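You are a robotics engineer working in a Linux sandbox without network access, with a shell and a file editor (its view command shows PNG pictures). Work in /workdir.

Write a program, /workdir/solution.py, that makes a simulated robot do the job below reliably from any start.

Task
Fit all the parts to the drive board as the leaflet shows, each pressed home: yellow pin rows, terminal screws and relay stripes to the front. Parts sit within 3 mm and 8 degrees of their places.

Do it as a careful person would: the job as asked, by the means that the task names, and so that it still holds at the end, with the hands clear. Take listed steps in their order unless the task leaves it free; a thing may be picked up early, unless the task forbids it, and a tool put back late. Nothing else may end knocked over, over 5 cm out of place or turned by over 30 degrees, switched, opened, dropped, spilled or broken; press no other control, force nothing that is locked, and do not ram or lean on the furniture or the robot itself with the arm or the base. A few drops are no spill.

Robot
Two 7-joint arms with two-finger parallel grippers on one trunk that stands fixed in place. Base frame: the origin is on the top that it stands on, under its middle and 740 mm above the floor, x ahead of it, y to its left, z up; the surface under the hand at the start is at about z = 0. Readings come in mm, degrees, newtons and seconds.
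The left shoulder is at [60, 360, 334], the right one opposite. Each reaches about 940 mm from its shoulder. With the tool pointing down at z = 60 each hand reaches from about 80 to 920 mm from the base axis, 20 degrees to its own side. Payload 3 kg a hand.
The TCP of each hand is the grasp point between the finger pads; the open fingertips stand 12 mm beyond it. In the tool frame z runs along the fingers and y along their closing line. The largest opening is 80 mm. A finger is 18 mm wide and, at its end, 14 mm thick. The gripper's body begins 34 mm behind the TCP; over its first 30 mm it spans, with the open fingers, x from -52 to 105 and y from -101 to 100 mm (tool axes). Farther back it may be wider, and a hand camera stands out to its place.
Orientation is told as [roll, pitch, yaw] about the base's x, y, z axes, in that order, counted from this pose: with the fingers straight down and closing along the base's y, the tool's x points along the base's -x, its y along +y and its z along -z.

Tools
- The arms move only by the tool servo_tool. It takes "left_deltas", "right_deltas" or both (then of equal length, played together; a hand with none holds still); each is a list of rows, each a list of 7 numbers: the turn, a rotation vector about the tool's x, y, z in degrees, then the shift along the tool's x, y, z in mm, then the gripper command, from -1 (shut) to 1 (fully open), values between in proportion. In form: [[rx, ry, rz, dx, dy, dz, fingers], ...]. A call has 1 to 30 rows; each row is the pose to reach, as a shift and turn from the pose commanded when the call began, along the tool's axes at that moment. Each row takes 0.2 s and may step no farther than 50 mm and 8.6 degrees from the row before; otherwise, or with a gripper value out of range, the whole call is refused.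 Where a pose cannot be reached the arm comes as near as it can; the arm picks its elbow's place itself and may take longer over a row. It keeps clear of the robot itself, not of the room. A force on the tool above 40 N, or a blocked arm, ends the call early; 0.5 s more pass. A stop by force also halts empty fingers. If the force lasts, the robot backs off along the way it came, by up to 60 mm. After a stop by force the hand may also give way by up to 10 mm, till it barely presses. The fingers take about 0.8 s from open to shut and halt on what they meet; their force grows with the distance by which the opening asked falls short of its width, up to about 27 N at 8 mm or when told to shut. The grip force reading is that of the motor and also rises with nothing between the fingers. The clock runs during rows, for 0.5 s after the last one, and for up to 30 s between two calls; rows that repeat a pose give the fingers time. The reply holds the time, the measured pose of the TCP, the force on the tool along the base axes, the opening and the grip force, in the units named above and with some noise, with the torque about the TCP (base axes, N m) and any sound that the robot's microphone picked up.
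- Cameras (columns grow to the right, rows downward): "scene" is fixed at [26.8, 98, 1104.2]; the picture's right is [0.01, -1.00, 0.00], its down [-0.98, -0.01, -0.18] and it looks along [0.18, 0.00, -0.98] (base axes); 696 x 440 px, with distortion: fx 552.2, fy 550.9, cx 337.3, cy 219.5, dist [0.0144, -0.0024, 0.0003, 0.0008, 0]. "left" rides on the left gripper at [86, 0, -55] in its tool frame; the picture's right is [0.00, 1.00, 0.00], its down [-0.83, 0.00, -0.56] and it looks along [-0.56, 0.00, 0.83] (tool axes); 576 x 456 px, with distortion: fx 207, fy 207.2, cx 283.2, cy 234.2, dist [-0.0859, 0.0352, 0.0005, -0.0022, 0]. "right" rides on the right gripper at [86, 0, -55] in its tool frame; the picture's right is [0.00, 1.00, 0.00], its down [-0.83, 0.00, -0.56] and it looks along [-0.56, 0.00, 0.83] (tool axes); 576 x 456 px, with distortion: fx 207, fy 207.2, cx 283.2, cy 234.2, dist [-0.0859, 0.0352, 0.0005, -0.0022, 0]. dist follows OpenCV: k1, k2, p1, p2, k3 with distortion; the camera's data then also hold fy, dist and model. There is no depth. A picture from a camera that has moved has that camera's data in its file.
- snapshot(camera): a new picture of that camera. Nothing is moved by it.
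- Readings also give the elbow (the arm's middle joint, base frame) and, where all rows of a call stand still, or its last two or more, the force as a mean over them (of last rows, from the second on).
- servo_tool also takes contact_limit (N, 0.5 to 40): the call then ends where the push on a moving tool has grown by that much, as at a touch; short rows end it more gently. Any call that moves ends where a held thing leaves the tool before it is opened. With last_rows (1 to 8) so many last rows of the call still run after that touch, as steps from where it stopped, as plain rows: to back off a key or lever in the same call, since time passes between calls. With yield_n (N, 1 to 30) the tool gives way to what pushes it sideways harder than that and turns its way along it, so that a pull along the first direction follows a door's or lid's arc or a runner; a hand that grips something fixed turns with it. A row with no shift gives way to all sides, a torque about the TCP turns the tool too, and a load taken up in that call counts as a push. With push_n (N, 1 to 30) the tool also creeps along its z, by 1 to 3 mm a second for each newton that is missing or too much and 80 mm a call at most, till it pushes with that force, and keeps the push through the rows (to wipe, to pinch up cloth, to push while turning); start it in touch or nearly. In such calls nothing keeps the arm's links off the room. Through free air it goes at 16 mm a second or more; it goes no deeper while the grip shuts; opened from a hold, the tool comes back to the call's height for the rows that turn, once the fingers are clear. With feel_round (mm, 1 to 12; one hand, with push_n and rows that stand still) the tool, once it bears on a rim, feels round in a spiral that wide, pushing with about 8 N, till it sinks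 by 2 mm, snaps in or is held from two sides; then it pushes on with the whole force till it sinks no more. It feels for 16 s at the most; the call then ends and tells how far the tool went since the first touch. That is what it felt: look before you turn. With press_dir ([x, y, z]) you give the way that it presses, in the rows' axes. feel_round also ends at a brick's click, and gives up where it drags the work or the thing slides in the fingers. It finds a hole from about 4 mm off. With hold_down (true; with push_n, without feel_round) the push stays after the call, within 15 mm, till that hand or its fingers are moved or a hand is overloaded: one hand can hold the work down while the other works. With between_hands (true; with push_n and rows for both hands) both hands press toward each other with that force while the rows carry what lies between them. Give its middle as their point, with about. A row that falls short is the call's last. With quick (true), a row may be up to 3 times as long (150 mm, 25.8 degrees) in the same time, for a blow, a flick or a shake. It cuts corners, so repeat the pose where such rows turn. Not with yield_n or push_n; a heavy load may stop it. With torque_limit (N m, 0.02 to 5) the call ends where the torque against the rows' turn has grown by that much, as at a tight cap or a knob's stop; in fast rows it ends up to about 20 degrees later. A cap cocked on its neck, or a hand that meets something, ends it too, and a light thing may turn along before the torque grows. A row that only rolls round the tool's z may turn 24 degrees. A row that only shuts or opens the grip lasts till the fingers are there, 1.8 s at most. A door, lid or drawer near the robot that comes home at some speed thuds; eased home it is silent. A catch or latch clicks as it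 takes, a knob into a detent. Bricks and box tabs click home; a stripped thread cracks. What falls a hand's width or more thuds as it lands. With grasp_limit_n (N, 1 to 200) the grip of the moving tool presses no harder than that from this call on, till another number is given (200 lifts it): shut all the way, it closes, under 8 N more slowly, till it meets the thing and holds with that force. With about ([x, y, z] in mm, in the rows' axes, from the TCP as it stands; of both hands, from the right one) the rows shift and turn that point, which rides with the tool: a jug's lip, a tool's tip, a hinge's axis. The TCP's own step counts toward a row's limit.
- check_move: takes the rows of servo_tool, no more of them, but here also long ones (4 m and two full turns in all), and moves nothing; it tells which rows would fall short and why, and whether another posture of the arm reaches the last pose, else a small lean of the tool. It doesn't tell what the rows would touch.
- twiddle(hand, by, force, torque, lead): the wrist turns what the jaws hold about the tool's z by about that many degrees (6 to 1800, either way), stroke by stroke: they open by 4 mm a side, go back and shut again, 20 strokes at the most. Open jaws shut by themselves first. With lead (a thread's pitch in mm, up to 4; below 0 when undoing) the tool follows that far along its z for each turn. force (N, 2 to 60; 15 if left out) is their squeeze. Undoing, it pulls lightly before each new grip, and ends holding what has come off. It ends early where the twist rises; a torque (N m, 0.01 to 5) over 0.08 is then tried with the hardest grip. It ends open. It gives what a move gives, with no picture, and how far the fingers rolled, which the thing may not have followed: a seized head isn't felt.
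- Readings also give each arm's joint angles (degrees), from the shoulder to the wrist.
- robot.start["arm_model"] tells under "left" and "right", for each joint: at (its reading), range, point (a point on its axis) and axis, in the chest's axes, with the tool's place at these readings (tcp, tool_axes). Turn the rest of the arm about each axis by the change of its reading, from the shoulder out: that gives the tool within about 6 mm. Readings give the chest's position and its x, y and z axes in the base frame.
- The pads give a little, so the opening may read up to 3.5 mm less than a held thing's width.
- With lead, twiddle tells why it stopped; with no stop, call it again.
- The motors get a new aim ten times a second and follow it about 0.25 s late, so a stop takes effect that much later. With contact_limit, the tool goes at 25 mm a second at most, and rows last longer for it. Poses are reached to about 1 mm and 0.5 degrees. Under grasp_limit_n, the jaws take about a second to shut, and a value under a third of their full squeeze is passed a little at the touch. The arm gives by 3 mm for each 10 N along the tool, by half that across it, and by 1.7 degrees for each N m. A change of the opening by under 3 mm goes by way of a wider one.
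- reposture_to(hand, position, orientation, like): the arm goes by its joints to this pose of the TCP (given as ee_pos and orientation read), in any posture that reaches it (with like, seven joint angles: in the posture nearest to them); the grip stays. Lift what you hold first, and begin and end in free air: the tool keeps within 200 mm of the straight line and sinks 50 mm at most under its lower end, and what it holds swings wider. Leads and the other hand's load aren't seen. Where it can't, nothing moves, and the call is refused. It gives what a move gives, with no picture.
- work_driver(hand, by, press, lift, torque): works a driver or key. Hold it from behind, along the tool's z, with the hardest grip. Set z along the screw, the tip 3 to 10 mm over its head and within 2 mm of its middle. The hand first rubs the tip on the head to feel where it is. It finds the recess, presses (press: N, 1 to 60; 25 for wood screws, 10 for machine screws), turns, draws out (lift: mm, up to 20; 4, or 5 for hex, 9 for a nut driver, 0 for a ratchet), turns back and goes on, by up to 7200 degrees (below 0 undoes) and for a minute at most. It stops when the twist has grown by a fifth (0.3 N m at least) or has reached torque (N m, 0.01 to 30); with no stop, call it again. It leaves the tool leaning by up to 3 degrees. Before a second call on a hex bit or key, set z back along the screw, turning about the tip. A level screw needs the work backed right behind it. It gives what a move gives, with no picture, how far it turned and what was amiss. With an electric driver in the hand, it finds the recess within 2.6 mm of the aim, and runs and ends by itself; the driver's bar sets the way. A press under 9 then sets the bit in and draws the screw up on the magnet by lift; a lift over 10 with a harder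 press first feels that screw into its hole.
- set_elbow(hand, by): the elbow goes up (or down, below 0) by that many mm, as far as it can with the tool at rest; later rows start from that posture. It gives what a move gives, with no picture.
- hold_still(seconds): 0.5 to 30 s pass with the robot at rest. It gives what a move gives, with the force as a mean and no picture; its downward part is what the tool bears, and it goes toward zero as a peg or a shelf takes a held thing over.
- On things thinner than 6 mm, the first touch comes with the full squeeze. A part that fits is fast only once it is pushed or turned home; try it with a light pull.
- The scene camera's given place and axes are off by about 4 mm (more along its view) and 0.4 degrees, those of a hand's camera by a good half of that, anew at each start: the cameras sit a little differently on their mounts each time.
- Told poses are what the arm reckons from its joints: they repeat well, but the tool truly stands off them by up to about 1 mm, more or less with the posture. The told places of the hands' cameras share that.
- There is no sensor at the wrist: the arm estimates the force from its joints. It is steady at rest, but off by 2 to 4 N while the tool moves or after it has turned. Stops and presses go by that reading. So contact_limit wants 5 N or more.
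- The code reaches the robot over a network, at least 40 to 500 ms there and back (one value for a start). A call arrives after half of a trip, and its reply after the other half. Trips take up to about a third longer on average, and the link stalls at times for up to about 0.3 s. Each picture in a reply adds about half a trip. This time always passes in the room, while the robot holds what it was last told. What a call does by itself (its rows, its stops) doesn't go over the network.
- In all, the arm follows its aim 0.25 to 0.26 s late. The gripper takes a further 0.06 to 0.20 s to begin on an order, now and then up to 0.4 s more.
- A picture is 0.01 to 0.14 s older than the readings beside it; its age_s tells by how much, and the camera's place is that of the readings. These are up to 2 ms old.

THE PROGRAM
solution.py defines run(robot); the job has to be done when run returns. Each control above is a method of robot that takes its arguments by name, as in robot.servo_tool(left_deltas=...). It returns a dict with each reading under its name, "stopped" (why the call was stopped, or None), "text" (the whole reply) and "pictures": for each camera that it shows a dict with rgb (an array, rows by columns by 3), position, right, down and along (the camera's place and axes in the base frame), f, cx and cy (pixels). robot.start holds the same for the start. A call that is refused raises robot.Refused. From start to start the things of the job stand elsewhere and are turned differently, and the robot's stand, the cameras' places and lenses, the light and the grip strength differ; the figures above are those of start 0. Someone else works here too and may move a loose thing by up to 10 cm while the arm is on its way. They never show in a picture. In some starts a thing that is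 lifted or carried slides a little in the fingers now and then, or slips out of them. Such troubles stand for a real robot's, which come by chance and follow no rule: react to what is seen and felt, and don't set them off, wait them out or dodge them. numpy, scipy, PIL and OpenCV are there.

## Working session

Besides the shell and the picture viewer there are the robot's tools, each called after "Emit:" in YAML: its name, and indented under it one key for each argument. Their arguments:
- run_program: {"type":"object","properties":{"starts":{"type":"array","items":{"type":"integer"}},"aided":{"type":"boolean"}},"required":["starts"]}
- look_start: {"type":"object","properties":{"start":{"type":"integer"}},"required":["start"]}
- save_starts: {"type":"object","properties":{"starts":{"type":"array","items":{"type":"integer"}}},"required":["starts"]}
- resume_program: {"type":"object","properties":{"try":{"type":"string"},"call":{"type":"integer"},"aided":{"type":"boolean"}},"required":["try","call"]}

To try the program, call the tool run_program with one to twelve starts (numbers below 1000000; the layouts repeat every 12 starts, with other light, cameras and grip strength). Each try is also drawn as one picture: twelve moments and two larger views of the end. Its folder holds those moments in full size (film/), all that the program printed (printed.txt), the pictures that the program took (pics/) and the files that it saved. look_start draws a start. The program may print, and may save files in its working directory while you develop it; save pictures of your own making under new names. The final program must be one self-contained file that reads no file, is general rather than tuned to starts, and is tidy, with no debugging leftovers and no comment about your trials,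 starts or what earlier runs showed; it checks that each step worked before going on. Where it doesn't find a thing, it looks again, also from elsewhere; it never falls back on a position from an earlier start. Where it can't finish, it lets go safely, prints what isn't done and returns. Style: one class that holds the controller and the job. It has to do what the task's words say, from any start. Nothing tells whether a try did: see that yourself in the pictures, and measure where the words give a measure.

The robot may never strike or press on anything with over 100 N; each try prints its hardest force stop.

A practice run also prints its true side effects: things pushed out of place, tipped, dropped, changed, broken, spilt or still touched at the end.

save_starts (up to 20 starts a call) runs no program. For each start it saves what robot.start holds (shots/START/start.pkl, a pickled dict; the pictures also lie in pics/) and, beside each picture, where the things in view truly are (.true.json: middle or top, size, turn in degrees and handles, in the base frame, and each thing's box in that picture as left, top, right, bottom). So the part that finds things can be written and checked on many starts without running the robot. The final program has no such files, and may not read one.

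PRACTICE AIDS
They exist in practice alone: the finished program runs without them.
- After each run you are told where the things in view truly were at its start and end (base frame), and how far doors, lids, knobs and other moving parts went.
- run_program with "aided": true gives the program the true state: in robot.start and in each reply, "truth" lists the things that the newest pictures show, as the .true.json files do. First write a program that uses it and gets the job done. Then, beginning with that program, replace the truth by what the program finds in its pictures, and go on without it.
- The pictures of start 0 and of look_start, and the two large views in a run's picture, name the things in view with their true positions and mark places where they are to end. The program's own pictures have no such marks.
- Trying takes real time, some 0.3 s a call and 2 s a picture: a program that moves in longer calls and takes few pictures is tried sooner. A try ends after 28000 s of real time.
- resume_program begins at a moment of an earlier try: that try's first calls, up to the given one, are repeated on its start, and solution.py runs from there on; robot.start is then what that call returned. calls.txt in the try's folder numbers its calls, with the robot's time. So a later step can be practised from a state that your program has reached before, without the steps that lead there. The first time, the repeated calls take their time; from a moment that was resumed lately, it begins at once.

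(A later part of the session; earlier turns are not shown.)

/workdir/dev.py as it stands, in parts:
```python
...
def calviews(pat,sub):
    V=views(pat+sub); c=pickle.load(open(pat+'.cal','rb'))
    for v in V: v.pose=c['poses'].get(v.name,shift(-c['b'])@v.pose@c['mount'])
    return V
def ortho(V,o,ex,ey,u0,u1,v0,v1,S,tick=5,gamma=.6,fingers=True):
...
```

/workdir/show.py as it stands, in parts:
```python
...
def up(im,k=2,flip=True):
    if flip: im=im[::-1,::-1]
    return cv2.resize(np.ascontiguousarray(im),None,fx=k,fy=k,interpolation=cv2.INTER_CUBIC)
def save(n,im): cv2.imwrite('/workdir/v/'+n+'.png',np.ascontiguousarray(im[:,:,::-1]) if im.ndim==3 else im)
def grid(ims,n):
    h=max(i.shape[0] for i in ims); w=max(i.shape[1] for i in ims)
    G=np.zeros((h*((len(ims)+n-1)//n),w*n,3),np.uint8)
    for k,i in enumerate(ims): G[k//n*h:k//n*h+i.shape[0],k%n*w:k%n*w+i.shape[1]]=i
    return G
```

```bash
cd /workdir && cat motion0.py dev.py show.py mk.sh tr.py
```

```text
PARK = np.array([0., -15., 0., 85., 0., 110., 0.])
JOINT_REACH = np.radians([800., 800., 550., 550., 280., 280., 130.])
class Base:
    def __init__(self, robot):
        self.robot = robot
        self.reading = robot.start
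        self.opening = {hand: 80. for hand in HANDS}
        self.load = {hand: boxes_of([]) for hand in HANDS}
        self.random = np.random.default_rng(0)
    def call(self, name, **arguments):
        t=time.time()
        reply = getattr(self.robot, name)(**arguments)
        if 'time' in reply:
            self.reading = L = reply
            h=arguments.get('hand') or ('left' if 'left_deltas' in arguments else 'right')
            log(name,h,L[h+'_ee_pos'],L[h+'_orientation'],L[h+'_joint angles'],'F',L[h+'_force'],'w',L[h+'_grip_width'],L[h+'_grasp_force'],L['stopped'],'t',L['time'],round(time.time()-t,2),{k:v for k,v in L.items() if not k.startswith(('left','right','chest','stop','hardest')) and k not in('text','time','truth','pictures')} or '', ('dq',(self.joints(h)-arguments['like']).round(1)) if 'like' in arguments else '')
        return reply
    def tool(self, hand):
        pose = shift(np.array(self.reading[hand + '_ee_pos']))
        pose[:3, :3] = Rotation.from_euler('xyz', self.reading[hand + '_orientation'], degrees=True).as_matrix()
        return pose @ DOWN
    def joints(self, hand):
        return np.array(self.reading[hand + '_joint angles'], float)
    def slide(self, hand, *goals, step=25., rest=0, **options):
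        back, rows, last = inverse(self.tool(hand)), [], np.zeros(6)
        for goal in goals:
            move = back @ goal
            row = np.r_[rotation_vector(move), move[:3, 3]]
            count = max(1, np.linalg.norm((row - last)[:3]) / 6, np.linalg.norm((row - last)[3:]) / step)
            rows += list(np.linspace(last, row, int(np.ceil(count)) + 1)[1:])
            last = row
        rows = [[*map(float, row), self.opening[hand] / 40 - 1] for row in rows + [last] * rest]
        return self.call('servo_tool', **{hand + '_deltas': rows}, **options)
    def slack(self, hand, joints, room):
        other = HANDS[hand == 'left']
        other_tool, other_centres = (a[0] for a in arm_shape(other, self.joints(other)))
        other_hand = joined(HAND_BODY, finger_boxes(self.opening[other]))
        room = joined(room, (other_tool @ other_hand[0], other_hand[1] + 10))
        tools, centres = arm_shape(hand, joints)
        riding = joined(HAND_BODY, finger_boxes(self.opening[hand]), self.load[hand])
        moving = SPHERE_LINK >= 1
        arm = sphere_gaps(centres[:, moving], SPHERE_RADIUS[moving], room).min((1, 2))
        squares = dot(centres, centres)[..., None] + dot(other_centres, other_centres) - 2 * centres @ other_centres.T
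        arms = (np.sqrt(squares) - SPHERE_RADIUS[:, None] - SPHERE_RADIUS).min((1, 2))
        in_tool = np.einsum('nij,nsi->nsj', tools[:, :3, :3], other_centres - tools[:, None, :3, 3])
        arms = np.minimum(arms, sphere_gaps(in_tool, SPHERE_RADIUS, riding).min((1, 2)))
        return np.min([arm - 12, arms - 20, own_gap(tools, centres) - 8, tool_gap(tools, riding, room) - 8], 0)
    def route(self, hand, goal, room):
        start = self.joints(hand)
        ends = np.array([start, goal])
        tight = np.minimum(self.slack(hand, ends, room), 0) - .5
        def free(a, b):
            way = np.linspace(a, b, int(np.linalg.norm((b - a) * JOINT_REACH) / 8) + 2)
            for part in (way[4::8], way):
                if len(part):
                    away = np.linalg.norm((part[:, None] - ends) * JOINT_REACH, axis=-1)
                    if (self.slack(hand, part, room) < np.minimum(0, (tight + away / 25).min(1))).any():
                        return False
            return True
        if free(start, goal):
            return [goal]
        trees = [[[start]], [[goal]]]
        for attempt in range(500):
            mine, other = trees[attempt % 2], trees[1 - attempt % 2]
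            share = self.random.dirichlet((1, 1, 1))
            aim = share @ [start, goal, PARK] + self.random.normal(size=7) * min(50, 5 + attempt / 3)
            aim = np.clip(aim, JOINT_LOW + 6, JOINT_HIGH - 6)
            branch = min(mine, key=lambda way: np.linalg.norm((way[-1] - aim) * JOINT_REACH))
            for share in (1, .5, .2):
                node = branch[-1] + share * (aim - branch[-1])
                if free(branch[-1], node):
                    break
            else:
                continue
            mine.append(branch + [node])
            twin = min(other, key=lambda way: np.linalg.norm((way[-1] - node) * JOINT_REACH))
            if free(node, twin[-1]):
                way = (mine[-1] + twin[::-1])[::-1 if attempt % 2 else 1]
                short, at = [], 0
                while at < len(way) - 1:
                    at = next(k for k in range(len(way) - 1, at, -1) if k == at + 1 or free(way[at], way[k]))
                    short.append(way[at])
                return short
        return None
    def travel(self, hand, goal, room):
        way = self.route(hand, goal, room)
        if way is None:
            log('no route'); return False
        last = self.joints(hand)
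        for node in way:
            pieces = int(np.abs((node - last) * [1,1,1,1,1,1,.6]).max() // 75) + 1
            for joints in np.linspace(last, node, pieces + 1)[1:]:
                pose = arm_shape(hand, joints)[0][0]
                angles = Rotation.from_matrix((pose @ DOWN)[:3, :3]).as_euler('xyz', degrees=True)
                try:
                    reply = self.call('reposture_to', hand=hand, position=pose[:3, 3].tolist(), orientation=angles.tolist(), like=joints.tolist())
                except self.robot.Refused as e:
                    log('REFUSED',self.joints(hand),joints,own_gap(*arm_shape(hand,joints)),e); return False
                if reply['stopped']:
                    return False
            last = node
        return True
import time,pickle
np.set_printoptions(suppress=True,precision=2,linewidth=200)
LOG=open('log.txt','w')
def log(*a): print(*a,file=LOG,flush=True)
def snap(b,c,name,**kw):
    r=b.robot.snapshot(camera=c); r['last']={k:v for k,v in b.reading.items() if k not in('pictures',)}; r.update(kw)
    pickle.dump(r,open(name+'.pkl','wb')); return r
def truth_room(things,wall,dx=0):
    B=[FIXED_PARTS,boxes_of([(-500,1500,-1500,1500,-100,0),(-1000,1500,wall,wall+100,-100,2000),(760+dx,900,-1500,1500,-100,2000),(-110,95,-42,42,0,110),(-110,-50,-30,30,0,1500),(235+dx,405+dx,wall-550,wall-266,0,6),(245+dx,395+dx,wall-540,wall-276,0,33),(450+dx,700,wall-1270,wall-835,0,270),(230+dx,340+dx,wall-1300,wall-885,0,120)])]
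    for t in things:
        s=np.array(t['size'])/2
        if t['tilt']>20: s[:2]=s.max()*1.3
        B.append(boxes_of([(-s[0],s[0],-s[1],s[1],0,t['foot_top_z'][1])],shift(*t['centre'][:2],0)@turn(Z,t['yaw'])))
    return joined(*B)
def best_posture(b,hand,T,room,need=-4):
    Q=postures(hand,T,margin=4)
    if not len(Q): return None
    s=b.slack(hand,Q,room)
    if s.max()<need: return None
    c=np.linalg.norm(Q-b.joints(hand),axis=1)+.5*np.linalg.norm((Q-PARK)[:,[0,2,4]],axis=1)+(np.maximum(0,15-joint_room(Q))**2).sum(1)+1e4*(s<need)
    return Q[c.argmin()]
import glob,pickle,time,sys,json,os
for _f in sorted(glob.glob('/workdir/src/*.py')): exec(compile(open(_f).read(),_f,'exec'))
from show import *
np.set_printoptions(suppress=True,precision=2,linewidth=200)
_L={}
def mkview(p):
    k=(p['f'],p['cx'],p['cy'])
    if k not in _L: _L[k]=lens_of(p)
    return Record(rgb=p['rgb'],pose=camera_pose(p),lens=_L[k])
def start(s): return pickle.load(open(f'/workdir/shots/{s}/start.pkl','rb'))
def closeup(v,c,half=20,n=256,up=Z):
    "virtual pinhole view aimed at c"
    c=np.array(c,float); d=unit(c-v.pose[:3,3]); r=unit(np.cross(d,up)); u=np.cross(d,r)
    g=np.linspace(-half,half,n)
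    return cv2.remap(v.rgb,project(v,c+g[None,:,None]*r+g[:,None,None]*u).astype(np.float32),None,cv2.INTER_CUBIC)
def loadv(f):
    r=pickle.load(open(f,'rb')); cam=list(r['pictures'])[0]; v=mkview(r['pictures'][cam]); v.r=r; v.hand=cam; v.name=os.path.basename(f)[:-4]
    if cam!='scene':
        v.tool=shift(np.array(r['last'][cam+'_ee_pos'])); v.tool[:3,:3]=Rotation.from_euler('xyz',r['last'][cam+'_orientation'],degrees=True).as_matrix(); v.tool=v.tool@DOWN
    return v
def views(pat): return [loadv(f) for f in sorted(glob.glob(pat+'.pkl'))]
def calviews(pat,sub):
    V=views(pat+sub); c=pickle.load(open(pat+'.cal','rb'))
    for v in V: v.pose=c['poses'].get(v.name,shift(-c['b'])@v.pose@c['mount'])
    return V
def ortho(V,o,ex,ey,u0,u1,v0,v1,S,tick=5,gamma=.6,fingers=True):
    us=np.arange(u0,u1,S); vs=np.arange(v1,v0,-S)
    P=np.array(o)+us[None,:,None]*np.array(ex)+vs[:,None,None]*np.array(ey)
    acc=0;W=1e-9
    for v in V:
        px=project(v,P); res=np.minimum(np.linalg.norm(np.gradient(px,axis=0),axis=-1),np.linalg.norm(np.gradient(px,axis=1),axis=-1))/S
        w=(inside(v,px,2)&~(fingers&(px[...,1]>285)&(abs(px[...,0]-283)>70))&(px[...,1]<405))*res**3
        acc=acc+cv2.remap(v.rgb,px.astype(np.float32),None,cv2.INTER_CUBIC)*w[...,None]; W=W+w[...,None]
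    im=(255*(acc/W/255)**gamma).astype(np.uint8)
    for u in np.arange(np.ceil(u0/tick)*tick,u1,tick):
        x=int(round((u-u0)/S)); big=abs(u/tick)%(4 if tick==5 else 5)<.01; im[:10 if big else 5,x:x+1]=(255,255,0); im[-5:,x:x+1]=(255,255,0)
        if big: cv2.putText(im,'%g'%u,(x-8,22),0,.4,(255,255,0)); im[::8,x:x+1]=(255,0,255)
    for w in np.arange(np.ceil(v0/tick)*tick,v1,tick):
        y=int(round((v1-w)/S)); big=abs(w/tick)%(4 if tick==5 else 5)<.01; im[y:y+1,:10 if big else 5]=(255,255,0); im[y:y+1,-5:]=(255,255,0)
        if big: cv2.putText(im,'%g'%w,(12,y+4),0,.4,(255,255,0)); im[y:y+1,::8]=(255,0,255)
    return im
import pickle,sys,cv2,numpy as np
def load(f):
    r=pickle.load(open(f,'rb'))
    return list(r['pictures'].values())[0] if 'pictures' in r else r
def up(im,k=2,flip=True):
    if flip: im=im[::-1,::-1]
    return cv2.resize(np.ascontiguousarray(im),None,fx=k,fy=k,interpolation=cv2.INTER_CUBIC)
def save(n,im): cv2.imwrite('/workdir/v/'+n+'.png',np.ascontiguousarray(im[:,:,::-1]) if im.ndim==3 else im)
def grid(ims,n):
    h=max(i.shape[0] for i in ims); w=max(i.shape[1] for i in ims)
    G=np.zeros((h*((len(ims)+n-1)//n),w*n,3),np.uint8)
    for k,i in enumerate(ims): G[k//n*h:k//n*h+i.shape[0],k%n*w:k%n*w+i.shape[1]]=i
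    return G
cat src/a_geometry.py src/b_camera.py motion0.py "$1" > solution.py
import json,sys
def truth(s):
    out=[]
    for c in ('scene','left','right'):
        for t in json.load(open(f'/workdir/shots/{s}/pics/000_{c}.true.json'))['things']:
            if not any(o['name']==t['name'] and o['centre']==t['centre'] for o in out): out.append(t)
    return out
if __name__=='__main__':
    for s in sys.argv[1:]:
        print(s,'; '.join(f"{t['name'].split()[0][:3]}{t['name'].split()[-1][:3]} {[int(x) for x in t['centre']]} {int(t['yaw'])} {t['tilt']}" for t in truth(s)))
```

```bash
cd /workdir && cat ba.py t1.py e3.py; ls runs v runs/008_start12 | head -220 | tr '\n' ' '
```

```text
from dev import *
def delta(x): return shift(x[3:6])@turn(x[:3])
S=.25
def gridp(c,z,hx=90,hy=145,S=S):
    xs=c[0]+hx-np.arange(int(2*hx/S)+1)*S; ys=c[1]+hy-np.arange(int(2*hy/S)+1)*S
    return np.stack(list(np.meshgrid(xs,ys,indexing='ij'))+[np.full((len(xs),len(ys)),float(z))],-1)
def run(pat,c):
    V=views(pat+'_cal*')+views(pat+'_br*')
    A=np.concatenate([np.c_[v.tool[:3,:3],np.eye(3)] for v in views(pat+'_*')]); y=np.concatenate([v.pose[:3,3]-v.tool[:3,3] for v in views(pat+'_*')])
    b=np.linalg.lstsq(A,y,rcond=None)[0][3:]
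    for v in V: v.told=shift(-b)@v.pose; v.pose=v.told
    z=20.;x=np.zeros(7+6*len(V)); x[6]=z
    for it in range(4):
        P=gridp(c,x[6]); O=[];M=[]
        for v in V:
            px=project(v,P); g=np.log(sample(v.rgb,px)[...,[0,2]].min(2).astype(np.float32)+25); O.append(g-cv2.GaussianBlur(g,None,8))
            res=np.linalg.norm(np.gradient(px,axis=0),axis=-1); res=np.minimum(res,np.linalg.norm(np.gradient(px,axis=1),axis=-1))/S
            M.append(inside(v,px,3)&~((px[...,1]>280)&(abs(px[...,0]-283)>65))&(px[...,1]<400)&(res>.8))
        if it<2: ref=O[0]
        else: ref=(np.array(O)*M).sum(0)/np.maximum(np.sum(M,0),1); ref=ref.astype(np.float32)
        pts=cv2.goodFeaturesToTrack(ref,250,.05,22,blockSize=15,mask=((abs(P[...,0]-c[0])<72)&(abs(P[...,1]-c[1])<108)).astype(np.uint8))[:,0].astype(int)
        obs=[];r=18;s=(30,12,6,6)[it]
        for k,(u,w) in enumerate(pts):
            for i,v in enumerate(V):
                if not M[i][w-r:w+r+1,u-r:u+r+1].all(): continue
                m=cv2.matchTemplate(O[i][w-r-s:w+r+s+1,u-r-s:u+r+s+1],ref[w-r:w+r+1,u-r:u+r+1],cv2.TM_CCOEFF_NORMED)
                a,bb=np.unravel_index(m.argmax(),m.shape)
                if m.max()<.72 or min(a,bb)==0 or max(a,bb)==2*s: continue
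                f=lambda l,c,r:.5*(l-r)/(l-2*c+r)
                obs.append((k,i,*project(v,P[w,u]-S*np.array([a-s+f(*m[a-1:a+2,bb]),bb-s+f(*m[a,bb-1:bb+2]),0]))))
        obs=np.array(obs); K=obs[:,0].astype(int); keep=np.bincount(K)[K]>=3; obs=obs[keep];K=K[keep]; I=obs[:,1].astype(int)
        rays=sample(V[0].lens.rays,obs[None,:,2:])[0]
        def res(x):
            T=np.array([v.told@delta(x[7+6*i:13+6*i])@delta(x[:6]) for i,v in enumerate(V)])
            d=np.einsum('nij,nj->ni',T[I,:3,:3],rays); p=T[I,:3,3]+d*((x[6]-T[I,2,3])/d[:,2])[:,None]
            m=np.stack([np.bincount(K,p[:,j])/np.maximum(np.bincount(K),1) for j in (0,1)],1)
            e=(p[:,:2]-m[K])/.1; e=e/(1+(e**2).sum(1,keepdims=True)/4)**.4
            return np.r_[e.ravel(),(x[7:].reshape(-1,6)/[.06,.06,.06,.3,.3,.3]).ravel(),x[:6]/[.5,.5,.5,3,3,3]]
        o=least_squares(res,x,max_nfev=30); x=o.x
        for i,v in enumerate(V): v.pose=v.told@delta(x[7+6*i:13+6*i])@delta(x[:6])
    print(pat,len(obs),'mount',x[:6],'z',x[6].round(2),'res',np.median(abs(o.fun[:2*len(obs)])).round(2)*.1,'b',b)
    D=np.array([np.r_[v.told[:3,:3]@x[7+6*i:10+6*i],v.told[:3,:3]@x[10+6*i:13+6*i]] for i,v in enumerate(V)]); print(D.std(0)); 
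    if '6/' in pat: print(D)
    pickle.dump(dict(mount=delta(x[:6]),b=b,z=x[6],poses={v.name:v.pose for v in V}),open(pat+'.cal','wb'))
if __name__=='__main__':
    run('runs/008_start6/left',(320,342)); run('runs/008_start3/right',(320,142)); run('runs/008_start3/left',(320,142)); run('runs/008_start12/right',(320,142))
from dev import *
from PIL import Image,ImageDraw,ImageFont
LAB=[('MOTOR A',-84,43.5,26.8,4.1),('MOTOR B',-44,43.5,26.8,4.1),('MOTOR C',-4,43.5,27,4.1),('DRIVER A',-84,-5.2,27.6,4.1),('DRIVER B',-44,-5.2,27.6,4.1),('DRIVER C',-4,-5.2,27.6,4.1),('RELAY A',42,34.5,24.7,4.1),('RELAY B',42,-9.5,24.7,4.1),('12 V IN',90,43.5,18.8,4.1),('10 A',90,6.8,11.6,4.1),('15 A',90,-25.2,11.6,4.1),('20 A',90,-57.2,11.6,4.1),('PROCESSOR',-66,-60.2,28.9,3.2),('GYRO',-8,-56.3,16.7,4.1),('RADIO',42,-57.5,18,4.1),('BALL',-92.3,-69.9,16,4.6),('ROBOT',-71.1,-69.9,22.4,4.6),('DRIVE',-48.7,-69.9,18.8,4.6),('BOARD',-26.7,-69.9,21.7,4.6),('REV C',-3,-69.9,18.8,4.6)]
def ink(text,mode):
    if mode=='pil':
        im=Image.new('L',(700,120)); ImageDraw.Draw(im).text((10,10),text,255,ImageFont.load_default(72),stroke_width=2); im=np.array(im)
    else:
        im=np.zeros((120,700),np.uint8); cv2.putText(im,text,(10,90),0,2.5,255,10)
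    x,y,w,h=cv2.boundingRect(im); return im[y:y+h,x:x+w]
S=.25
def tmpl(text,w,h,mode):
    k=ink(text,mode).astype(np.float32); k=cv2.GaussianBlur(np.pad(k,30),None,4); H,W=k.shape
    nx,ny=int((w/2+1)/S),int((h/2+1)/S)
    u,v=np.meshgrid(np.arange(-nx,nx+1)*S/w*(W-60)+(W-1)/2,np.arange(-ny,ny+1)*S/h*(H-60)+(H-1)/2)
    return sample(k,np.dstack([u,v]))
def flat(V,P):
    acc=0;W=1e-9
    for v in V:
        px=project(v,P); res=np.minimum(np.linalg.norm(np.gradient(px,axis=0),axis=-1),np.linalg.norm(np.gradient(px,axis=1),axis=-1)).mean()
        w=(inside(v,px,2)&~((px[...,1]>285)&(abs(px[...,0]-283)>70))&(px[...,1]<405)).all()*res**3
        g=sample(v.rgb,px)[...,0].astype(np.float32); acc=acc+g/(g.mean()+1)*w; W+=w
    return (acc/W).astype(np.float32)
def peak(m):
    a,b=np.unravel_index(m[1:-1,1:-1].argmax(),np.array(m.shape)-2); a+=1;b+=1; f=lambda l,c,r:.5*(l-r)/(l-2*c+r)
    return m.max(),np.array([b+f(*m[a,b-1:b+2])-m.shape[1]//2,-(a+f(*m[a-1:a+2,b])-m.shape[0]//2)])*S
OUT=[(-84,8,25.7,19.4),(-44,8,25.7,19.4),(-4,8,25.7,19.4),(-66,-42,46,29.6),(-8,-42,23.1,21.9),(42,-42,30.7,24.4),(42,52,21,28),(42,8,21,28),(90,18,24,11),(90,-14,24,11)]
R=[]
for pat,cy in (('runs/008_start6/left',340.3),('runs/008_start3/right',140),('runs/008_start3/left',140)):
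    V=calviews(pat,'_cal*')+calviews(pat,'_brd*'); z=pickle.load(open(pat+'.cal','rb'))['z']
    B=shift(320,cy,z)@turn(Z,-90)
    def loc(t,x,y):
        ny,nx=np.array(t.shape)//2+10
        u,v=np.meshgrid(np.arange(-nx,nx+1)*S+x,y-np.arange(-ny,ny+1)*S)
        s,d=peak(cv2.matchTemplate(flat(V,carry(B,np.dstack([u,v,0*u]))),t,cv2.TM_CCOEFF_NORMED)); return s,d+[x,y]
    r=[]
    for text,x,y,w,h in LAB:
        o=[max([(*loc(tmpl(text,w+dw,h,mode),x,y),w+dw) for dw in (-.6,-.3,0,.3)],key=lambda a:a[0]) for mode in ('pil','cv')]
        r.append([o[0][0],*o[0][1],o[0][2],o[1][0],*o[1][1],o[1][2]])
    R.append(np.array(r))
for i,l in enumerate(LAB): print(l[0].ljust(10),R[0][i],R[1][i,:4],R[2][i,:4])
TR={0: [{'name': 'blue processor module', 'centre': [225.0, 228.0, 20.0], 'size': [46.0, 25.0, 13.0], 'yaw': -19.0, 'tilt': 5, 'foot_top_z': [11.0, 29.0], 'box': [261, 205, 280, 230]}, {'name': 'purple gyro module', 'centre': [417.0, 501.0, 5.0], 'size': [21.0, 18.0, 10.0], 'yaw': 83.0, 'tilt': 0, 'foot_top_z': [0.0, 10.0], 'box': [138, 121, 149, 131]}, {'name': 'white radio module', 'centre': [194.0, 424.0, 6.0], 'size': [30.0, 20.0, 13.0], 'yaw': -70.0, 'tilt': 0, 'foot_top_z': [0.0, 13.0], 'box': [166, 225, 182, 239]}, {'name': 'red driver module', 'centre': [445.0, 360.0, 11.0], 'size': [21.0, 15.0, 22.0], 'yaw': 20.0, 'tilt': 0, 'foot_top_z': [0.0, 22.0], 'box': [207, 108, 217, 120]}, {'name': 'green terminal plug', 'centre': [214.0, 157.0, 6.0], 'size': [15.0, 12.0, 20.0], 'yaw': 84.0, 'tilt': 90, 'foot_top_z': [0.0, 13.0], 'box': [303, 220, 311, 230]}, {'name': 'red driver module', 'centre': [442.0, 452.0, 11.0], 'size': [21.0, 15.0, 22.0], 'yaw': -8.0, 'tilt': 0, 'foot_top_z': [0.0, 22.0], 'box': [163, 109, 173, 120]}, {'name': 'green terminal plug', 'centre': [256.0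, -167.0, 10.0], 'size': [15.0, 12.0, 20.0], 'yaw': -68.0, 'tilt': 0, 'foot_top_z': [0.0, 20.0], 'box': [463, 201, 473, 210]}, {'name': 'red driver module', 'centre': [418.0, 19.0, 11.0], 'size': [21.0, 15.0, 22.0], 'yaw': 131.0, 'tilt': 0, 'foot_top_z': [0.0, 22.0], 'box': [369, 123, 382, 136]}, {'name': 'green terminal plug', 'centre': [149.0, 106.0, 10.0], 'size': [15.0, 12.0, 20.0], 'yaw': 160.0, 'tilt': 0, 'foot_top_z': [0.0, 20.0], 'box': [327, 252, 336, 261]}, {'name': 'orange terminal plug', 'centre': [185.0, -167.0, 10.0], 'size': [10.0, 12.0, 20.0], 'yaw': 58.0, 'tilt': 0, 'foot_top_z': [0.0, 20.0], 'box': [464, 237, 473, 245]}, {'name': 'black relay', 'centre': [428.0, -65.0, 23.0], 'size': [16.0, 23.0, 35.0], 'yaw': -90.0, 'tilt': 0, 'foot_top_z': [5.0, 40.0], 'box': [413, 115, 422, 129]}, {'name': 'black relay', 'centre': [426.0, -244.0, 18.0], 'size': [16.0, 23.0, 35.0], 'yaw': -82.0, 'tilt': 0, 'foot_top_z': [0.0, 35.0], 'box': [497, 117, 511, 133]}, {'name': 'red blade fuse', 'centre': [290.0, -275.0, 2.0], 'size': [19.0, 5.0, 19.0], 'yaw': 140.0, 'tilt': 87, 'foot_top_z': [-1.0, 5.0], 'box': [512, 185, 525, 197]}, {'name': 'blue blade fuse', 'centre': [475.0, -54.0, 2.0], 'size': [19.0, 5.0, 19.0], 'yaw': -94.0, 'tilt': 87, 'foot_top_z': [-1.0, 5.0], 'box': [405, 100, 414, 109]}, {'name': 'yellow blade fuse', 'centre': [417.0, 45.0, 2.0], 'size': [19.0, 5.0, 19.0], 'yaw': 43.0, 'tilt': 87, 'foot_top_z': [-1.0, 5.0], 'box': [357, 124, 369, 136]}, {'name': 'leaflet', 'centre': [584.0, 209.0, 133.0], 'size': [420.0, 193.0, 265.0], 'yaw': -87.0, 'tilt': 0, 'foot_top_z': [0.0, 265.0], 'box': [175, -8, 394, 100]}, {'name': 'module pad', 'centre': [320, 402, 7], 'size': [160, 164, 14], 'yaw': -90, 'tilt': 0, 'foot_top_z': [0, 14]}, {'name': 'slotted pad', 'centre':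 [372, -118, 7], 'size': [160, 164, 14], 'yaw': -90, 'tilt': 0, 'foot_top_z': [0, 15]}], 3: [{'name': 'blue processor module', 'centre': [336.0, 431.0, 12.0], 'size': [46.0, 25.0, 13.0], 'yaw': 99.0, 'tilt': 38, 'foot_top_z': [-1.0, 25.0], 'box': [221, 170, 241, 187]}, {'name': 'purple gyro module', 'centre': [314.0, 333.0, 5.0], 'size': [21.0, 18.0, 10.0], 'yaw': 55.0, 'tilt': 180, 'foot_top_z': [0.0, 10.0], 'box': [248, 201, 257, 210]}, {'name': 'white radio module', 'centre': [286.0, 344.0, 6.0], 'size': [30.0, 20.0, 13.0], 'yaw': 164.0, 'tilt': 0, 'foot_top_z': [0.0, 13.0], 'box': [233, 203, 248, 215]}, {'name': 'red driver module', 'centre': [392.0, 302.0, 11.0], 'size': [21.0, 15.0, 22.0], 'yaw': -144.0, 'tilt': 0, 'foot_top_z': [0.0, 22.0], 'box': [280, 186, 288, 197]}, {'name': 'green terminal plug', 'centre': [188.0, -162.0, 10.0], 'size': [15.0, 12.0, 20.0], 'yaw': 76.0, 'tilt': 0, 'foot_top_z': [0.0, 20.0], 'box': [383, 365, 393, 378]}, {'name': 'red driver module', 'centre': [189.0, 214.0, 11.0], 'size': [21.0, 15.0, 22.0], 'yaw': -177.0, 'tilt': 0, 'foot_top_z': [0.0, 22.0], 'box': [242, 256, 254, 269]}, {'name': 'green terminal plug', 'centre': [143.0, -47.0, 10.0], 'size': [15.0, 12.0, 20.0], 'yaw': 70.0, 'tilt': 0, 'foot_top_z': [0.0, 20.0], 'box': [320, 345, 330, 357]}, {'name': 'red driver module', 'centre': [423.0, 204.0, 11.0], 'size': [21.0, 15.0, 22.0], 'yaw': 33.0, 'tilt': 0, 'foot_top_z': [0.0, 22.0], 'box': [319, 200, 327, 209]}, {'name': 'green terminal plug', 'centre': [449.0, -92.0, 10.0], 'size': [15.0, 12.0, 20.0], 'yaw': -146.0, 'tilt': 0, 'foot_top_z': [0.0, 20.0], 'box': [430, 257, 437, 268]}, {'name': 'orange terminal plug', 'centre': [506.0, -193.0, 10.0], 'size': [10.0, 12.0, 20.0], 'yaw': 99.0, 'tilt': 0, 'foot_top_z': [0.0, 20.0], 'box':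 [485, 266, 493, 276]}, {'name': 'black relay', 'centre': [392.0, 13.0, 24.0], 'size': [16.0, 23.0, 35.0], 'yaw': -32.0, 'tilt': 0, 'foot_top_z': [6.0, 41.0], 'box': [374, 241, 385, 258]}, {'name': 'black relay', 'centre': [376.0, -122.0, 23.0], 'size': [16.0, 23.0, 35.0], 'yaw': 90.0, 'tilt': 0, 'foot_top_z': [5.0, 40.0], 'box': [421, 280, 435, 297]}, {'name': 'red blade fuse', 'centre': [319.0, -31.0, 2.0], 'size': [19.0, 5.0, 19.0], 'yaw': -157.0, 'tilt': 87, 'foot_top_z': [-1.0, 5.0], 'box': [369, 283, 379, 293]}, {'name': 'blue blade fuse', 'centre': [452.0, -135.0, 2.0], 'size': [19.0, 5.0, 19.0], 'yaw': -20.0, 'tilt': 87, 'foot_top_z': [-1.0, 5.0], 'box': [445, 271, 457, 280]}, {'name': 'yellow blade fuse', 'centre': [140.0, 57.0, 2.0], 'size': [19.0, 5.0, 19.0], 'yaw': 169.0, 'tilt': 87, 'foot_top_z': [-1.0, 5.0], 'box': [278, 316, 290, 328]}, {'name': 'leaflet', 'centre': [605.0, 88.0, 133.0], 'size': [420.0, 193.0, 265.0], 'yaw': -98.0, 'tilt': 0, 'foot_top_z': [0.0, 265.0], 'box': [322, 48, 497, 259]}, {'name': 'module pad', 'centre': [415, 415, 7], 'size': [180, 180, 14], 'yaw': -83, 'tilt': 0, 'foot_top_z': [0, 14]}, {'name': 'slotted pad', 'centre': [320, -122, 7], 'size': [160, 164, 14], 'yaw': -90, 'tilt': 0, 'foot_top_z': [0, 15]}], 6: [{'name': 'blue processor module', 'centre': [443.0, 633.0, 7.0], 'size': [46.0, 25.0, 13.0], 'yaw': -4.0, 'tilt': 0, 'foot_top_z': [0.0, 13.0], 'box': [252, 148, 275, 165]}, {'name': 'purple gyro module', 'centre': [305.0, 584.0, 19.0], 'size': [21.0, 18.0, 10.0], 'yaw': 21.0, 'tilt': 0, 'foot_top_z': [14.0, 24.0], 'box': [225, 194, 237, 206]}, {'name': 'green terminal plug', 'centre': [401.0, 217.0, 16.0], 'size': [15.0, 12.0, 20.0], 'yaw': -173.0, 'tilt': 0, 'foot_top_z': [6.0, 26.0], 'box': [389, 264, 399, 276]}, {'name':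 'red driver module', 'centre': [241.0, 737.0, 4.0], 'size': [21.0, 15.0, 22.0], 'yaw': -180.0, 'tilt': 71, 'foot_top_z': [-7.0, 15.0], 'box': [159, 179, 171, 190]}, {'name': 'green terminal plug', 'centre': [460.0, 248.0, 10.0], 'size': [15.0, 12.0, 20.0], 'yaw': -111.0, 'tilt': 0, 'foot_top_z': [0.0, 20.0], 'box': [395, 238, 405, 250]}, {'name': 'red driver module', 'centre': [395.0, 469.0, 17.0], 'size': [21.0, 15.0, 22.0], 'yaw': -99.0, 'tilt': 0, 'foot_top_z': [6.0, 28.0], 'box': [294, 198, 305, 211]}, {'name': 'green terminal plug', 'centre': [87.0, 225.0, 10.0], 'size': [15.0, 12.0, 20.0], 'yaw': 123.0, 'tilt': 0, 'foot_top_z': [0.0, 20.0], 'box': [270, 384, 281, 394]}, {'name': 'orange terminal plug', 'centre': [417.0, 182.0, 10.0], 'size': [10.0, 12.0, 20.0], 'yaw': 74.0, 'tilt': 0, 'foot_top_z': [0.0, 20.0], 'box': [409, 271, 417, 281]}, {'name': 'black relay', 'centre': [346.0, 94.0, 23.0], 'size': [16.0, 23.0, 35.0], 'yaw': -91.0, 'tilt': 0, 'foot_top_z': [5.0, 40.0], 'box': [421, 317, 438, 336]}, {'name': 'black relay', 'centre': [346.0, 42.0, 23.0], 'size': [16.0, 23.0, 35.0], 'yaw': 89.0, 'tilt': 0, 'foot_top_z': [5.0, 40.0], 'box': [445, 336, 462, 355]}, {'name': 'red blade fuse', 'centre': [383.0, 115.0, 2.0], 'size': [19.0, 5.0, 19.0], 'yaw': 81.0, 'tilt': 87, 'foot_top_z': [-1.0, 5.0], 'box': [426, 305, 437, 317]}, {'name': 'blue blade fuse', 'centre': [456.0, 148.0, 2.0], 'size': [19.0, 5.0, 19.0], 'yaw': -160.0, 'tilt': 87, 'foot_top_z': [-1.0, 5.0], 'box': [433, 270, 445, 280]}, {'name': 'yellow blade fuse', 'centre': [411.0, 337.0, 6.0], 'size': [19.0, 5.0, 19.0], 'yaw': 171.0, 'tilt': 90, 'foot_top_z': [0.0, 12.0], 'box': [345, 232, 356, 241]}, {'name': 'leaflet', 'centre': [620.0, 291.0, 133.0], 'size': [420.0, 193.0, 265.0], 'yaw': -95.0, 'tilt':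 0, 'foot_top_z': [0.0, 265.0], 'box': [332, 34, 536, 276]}, {'name': 'slotted pad', 'centre': [290.0, 43.0, 8.0], 'size': [160.0, 164.0, 15.0], 'yaw': -91.0, 'tilt': 0, 'foot_top_z': [0.0, 15.0], 'box': [367, 311, 500, 445]}, {'name': 'module pad', 'centre': [320.0, 602.0, 7.0], 'size': [160.0, 164.0, 14.0], 'yaw': -90.0, 'tilt': 0, 'foot_top_z': [0.0, 14.0], 'box': [179, 155, 285, 238]}]}
def run(robot):
    b=Base(robot)
    L={570:0,520:3,453:6}[min((570,520,453),key=lambda x:abs(x-robot.start['left_ee_pos'][0]))]
    wall=750 if L==6 else 550
    room=truth_room(TR[L],wall)
    for h in HANDS: b.travel(h,PARK,room)
    snap(b,'scene','scene')
    def view(hand,c,az,el,dists,name,**kw):
        d=np.array([np.cos(np.radians(az))*np.cos(np.radians(el)),np.sin(np.radians(az))*np.cos(np.radians(el)),np.sin(np.radians(el))])
        for dist in dists:
            for off in (15,25,33):
                for side in (0,25,-25):
                    T=shift(c+dist*d)@turn(Z,az+180+side)@turn(Y,-(56-el+off))@DOWN@shift(-CAMERA[:3,3])
                    if tool_gap(T[None],joined(HAND_BODY,finger_boxes(80)),room)[0]<7: continue
                    q=best_posture(b,hand,T,room,-1)
                    if q is not None and b.travel(hand,q,room):
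                        snap(b,hand,name,**kw); log('VIEW',name,dist,off,side); return
    bc=np.array([320,wall-408,20.])
    jobs={0:[('right',4),('right',8),('right',9),('right',11),('right',12),('right',0)],3:[('left',1),('left',2),('right',5),('right',14)],6:[('left',1),('left',0)]}[L]
    for hand in HANDS:
        mine=[j for h,j in jobs if h==hand]
        if not mine: continue
        for k,az in enumerate((180,135,90,45,0,225,270)):
            view(hand,bc,az,65,(170,200,250),f'{hand}_cal{k}')
        if L!=0:
            for k,(x,y) in enumerate([(-40,70),(-40,0),(-40,-70),(0,-70),(0,0),(0,70),(45,70),(45,0),(45,-70)]):
                view(hand,bc+[x,y,0],180,75,(80,90,100),f'{hand}_brd{k}')
            for k,(x,y,az) in enumerate([(-40,60,180),(-40,-50,180),(30,-60,270),(-30,-70,270),(30,60,90)]):
                view(hand,bc+[x,y,0],az,35,(70,80,100),f'{hand}_brs{k}')
        for j in mine:
            t=TR[L][j]
            for i,az in enumerate(range(-45,315,45)):
                for el in ((20,70) if i%2 else (45,)):
                    view(hand,np.array(t['centre']),az+(t['yaw']+45)%90-45,el,(48,56,65,78),f'{hand}_p{j}_{i}_{el}',thing=t)
        b.travel(hand,PARK,room)
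runs: 003_start8 004_start0 005_start0 006_start0 007_start0 008_start12 008_start3 008_start6  runs/008_start12: calls.txt film film.png log.txt pics printed.txt right_cal0.pkl right_cal1.pkl right_cal2.pkl right_cal3.pkl right_cal4.pkl right_cal5.pkl right_cal6.pkl right_p0_0_45.pkl right_p0_1_70.pkl right_p0_2_45.pkl right_p0_3_20.pkl right_p0_3_70.pkl right_p0_4_45.pkl right_p0_5_70.pkl right_p0_6_45.pkl right_p0_7_20.pkl right_p0_7_70.pkl right_p11_1_70.pkl right_p11_3_20.pkl right_p11_7_70.pkl right_p12_1_70.pkl right_p12_7_70.pkl right_p4_0_45.pkl right_p4_1_70.pkl right_p4_2_45.pkl right_p4_3_70.pkl right_p4_4_45.pkl right_p4_5_20.pkl right_p4_5_70.pkl right_p4_6_45.pkl right_p4_7_20.pkl right_p4_7_70.pkl right_p8_0_45.pkl right_p8_1_20.pkl right_p8_1_70.pkl right_p8_2_45.pkl right_p8_3_20.pkl right_p8_5_70.pkl right_p8_6_45.pkl right_p8_7_70.pkl right_p9_0_45.pkl right_p9_1_20.pkl right_p9_1_70.pkl right_p9_2_45.pkl right_p9_3_20.pkl right_p9_3_70.pkl right_p9_4_45.pkl right_p9_5_20.pkl right_p9_5_70.pkl right_p9_6_45.pkl right_p9_7_70.pkl scene.pkl solution.py  v: a.png b.png sc0.png sc1.png sc2.png 
```

View /workdir/start0/pics/000_scene.png

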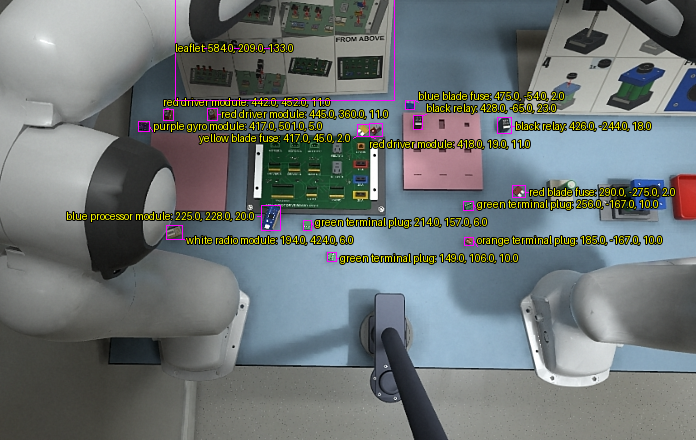

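```bash
cd /workdir && python3 tr.py 0 1 2 3 4 5 6 7 8 9 10 11
```

```text
0 blumod [225, 228, 20] -19 5; purmod [417, 501, 5] 83 0; whimod [194, 424, 6] -70 0; redmod [445, 360, 11] 20 0; greplu [214, 157, 6] 84 90; redmod [442, 452, 11] -8 0; greplu [256, -167, 10] -68 0; redmod [418, 19, 11] 131 0; greplu [149, 106, 10] 160 0; oraplu [185, -167, 10] 58 0; blarel [428, -65, 23] -90 0; blarel [426, -244, 18] -82 0; redfus [290, -275, 2] 140 87; blufus [475, -54, 2] -94 87; yelfus [417, 45, 2] 43 87; lealea [584, 209, 133] -87 0
1 blumod [431, 295, 7] -100 0; purmod [352, 391, 19] 164 0; whimod [416, 85, 9] -12 16; redmod [455, 416, 11] 18 0; greplu [138, 27, 10] -34 0; redmod [398, 517, 11] -117 0; greplu [397, -133, 10] 74 0; redmod [454, 485, 11] 167 0; greplu [281, -264, 10] -93 0; oraplu [264, -222, 10] 16 0; blarel [390, 7, 24] -13 0; blarel [323, -108, 23] 86 0; redfus [141, 94, 2] 47 87; blufus [408, -96, 2] 79 87; yelfus [434, 183, 2] -115 87; lealea [587, 79, 133] -95 0
2 blumod [398, 294, 10] -22 15; purmod [246, 453, 19] 159 0; whimod [193, 300, 6] 138 0; redmod [440, 379, 8] 133 123; greplu [478, -123, 10] 10 0; redmod [421, 474, 11] -36 0; greplu [221, -270, 10] -49 0; redmod [336, 522, 11] 9 0; greplu [83, -65, 10] 7 0; oraplu [449, 62, 10] -92 0; blarel [398, -25, 12] 1 90; blarel [382, -132, 23] 89 0; redfus [461, 21, 2] -50 87; blufus [412, 191, 6] 10 90; yelfus [287, -14, 2] 40 87; modpad [320, 402, 7] -90 0
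3 blumod [336, 431, 12] 99 38; purmod [314, 333, 5] 55 180; whimod [286, 344, 6] 164 0; redmod [392, 302, 11] -144 0; greplu [188, -162, 10] 76 0; redmod [189, 214, 11] -177 0; greplu [143, -47, 10] 70 0; redmod [423, 204, 11] 33 0; greplu [449, -92, 10] -146 0; oraplu [506, -193, 10] 99 0; blarel [392, 13, 24] -32 0; blarel [376, -122, 23] 90 0; redfus [319, -31, 2] -157 87; blufus [452, -135, 2] -20 87; yelfus [140, 57, 2] 169 87; lealea [605, 88, 133] -98 0
4 blumod [189, 699, 21] 167 0; purmod [127, 614, 5] -168 0; whimod [385, 678, 6] -174 0; redmod [378, 545, 11] 135 0; greplu [271, -31, 10] 5 0; redmod [150, 448, 11] -93 0; greplu [403, 409, 10] 36 0; redmod [125, 544, 11] 39 0; greplu [479, 195, 10] 144 0; oraplu [415, 259, 10] 45 0; blarel [291, 221, 12] -169 90; blarel [311, 119, 23] 93 0; redfus [160, 161, 2] 9 87; blufus [36, 98, 2] -45 87; yelfus [406, 314, 2] -134 87; lealea [504, -245, 133] -90 0
5 blumod [350, 458, 21] -14 0; whimod [198, 277, 6] -31 0; redmod [419, 597, 11] -91 0; greplu [185, -171, 10] 23 0; redmod [447, 417, 11] -25 0; greplu [252, 99, 16] -120 0; redmod [452, 519, 11] -8 0; greplu [408, -112, 10] 140 0; oraplu [440, 20, 10] 14 0; blarel [342, 102, 24] -101 0; blarel [336, -47, 23] 86 0; redfus [402, 30, 2] 133 87; blufus [446, -48, 2] 97 87; yelfus [154, 83, 2] 134 87; lealea [586, 161, 133] -92 0; modpad [320, 502, 7] -90 0
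6 blumod [443, 633, 7] -4 0; purmod [305, 584, 19] 21 0; greplu [401, 217, 16] -173 0; redmod [241, 737, 4] -180 71; greplu [460, 248, 10] -111 0; redmod [395, 469, 17] -99 0; greplu [87, 225, 10] 123 0; oraplu [417, 182, 10] 74 0; blarel [346, 94, 23] -91 0; blarel [346, 42, 23] 89 0; redfus [383, 115, 2] 81 87; blufus [456, 148, 2] -160 87; yelfus [411, 337, 6] 171 90; lealea [620, 291, 133] -95 0; slopad [290, 43, 8] -91 0; modpad [320, 602, 7] -90 0
7 purmod [410, 472, 5] 142 0; redmod [366, 526, 11] 97 0; greplu [449, -76, 10] 166 0; redmod [297, 498, 25] -137 0; greplu [149, 256, 10] -135 0; redmod [229, 593, 25] -38 0; greplu [228, -105, 10] -116 0; oraplu [379, 324, 10] -49 0; blarel [353, 90, 23] -92 0; blarel [351, 39, 23] 88 0; redfus [42, 218, 2] 44 87; blufus [198, 148, 8] 151 87; yelfus [128, -65, 2] 31 87; lealea [520, 198, 133] -93 0; modpad [275, 540, 7] -88 0; slopad [295, 40, 8] -92 0
8 blumod [146, 647, 7] 129 0; purmod [197, 419, 5] -83 0; whimod [228, 575, 6] -16 0; redmod [382, 742, -2] -180 170; greplu [358, -43, 10] 130 0; redmod [205, 515, 11] 106 0; greplu [457, 113, 10] 156 0; redmod [297, 564, 25] -117 0; greplu [171, 10, 10] 81 0; oraplu [454, 43, 10] 52 0; blarel [358, 202, 24] 97 0; blarel [376, 78, 23] 90 0; redfus [178, 179, 2] -4 87; blufus [438, 275, 2] 120 87; yelfus [133, -41, 2] 50 87; lealea [608, 351, 133] -94 0
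9 blumod [456, 445, 7] -126 0; purmod [260, 606, 5] -158 0; whimod [555, 458, 6] 116 0; redmod [334, 397, 11] -79 0; greplu [468, -58, 10] 24 0; redmod [395, 635, 7] 85 90; greplu [249, 87, 10] 110 0; redmod [248, 398, 11] -89 0; greplu [479, 141, 10] 87 0; oraplu [310, 87, 10] 168 0; blarel [376, 30, 23] -90 0; blarel [413, -146, 18] -91 0; redfus [214, 187, 2] -84 87; blufus [108, 19, 2] 176 87; yelfus [178, 205, 2] -150 87; modpad [320, 502, 7] -90 0
10 blumod [454, 364, 7] -80 0; purmod [429, 437, 5] 172 0; whimod [150, 225, 6] -70 0; redmod [455, 558, 11] -147 0; greplu [337, -144, 10] -109 0; redmod [440, 246, 11] 151 0; greplu [270, 106, 16] -105 0; redmod [360, 602, 7] 15 105; greplu [429, -174, 10] -6 0; oraplu [177, -172, 10] -140 0; blarel [444, 169, 18] -41 0; blarel [376, -22, 23] 90 0; redfus [458, 3, 2] 173 87; blufus [376, -144, 2] -25 87; yelfus [118, 95, 2] -20 87; modpad [303, 492, 7] -86 0
11 blumod [180, 213, 7] -29 0; redmod [305, 393, 11] 30 0; greplu [434, 214, 10] -173 0; redmod [442, 586, 11] 0 0; greplu [157, -34, 10] -125 0; redmod [328, 611, 11] -1 0; greplu [205, -67, 10] -9 0; oraplu [171, -96, 10] 84 0; blarel [381, 110, 24] -56 0; blarel [376, -22, 23] 90 0; redfus [455, 12, 2] 78 87; blufus [454, 171, 2] 55 87; yelfus [201, -148, 2] 162 87; lealea [617, 288, 133] -93 0; slopad [320, -22, 8] -90 0; modpad [320, 502, 7] -90 0
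```

```bash
cd /workdir && cat > t2.py <<'E'
from dev import *
V=calviews('runs/008_start3/right','_brs*')
save('a',grid([up(v.rgb,1.6,False) for v in V[:4]],2))
V=calviews('runs/008_start3/right','_brd*')
save('b',ortho(V,(320,140,21.6),-Y,X,-130,130,-80,80,.16))
E
python3 t2.py
```

```text
(no output)
```

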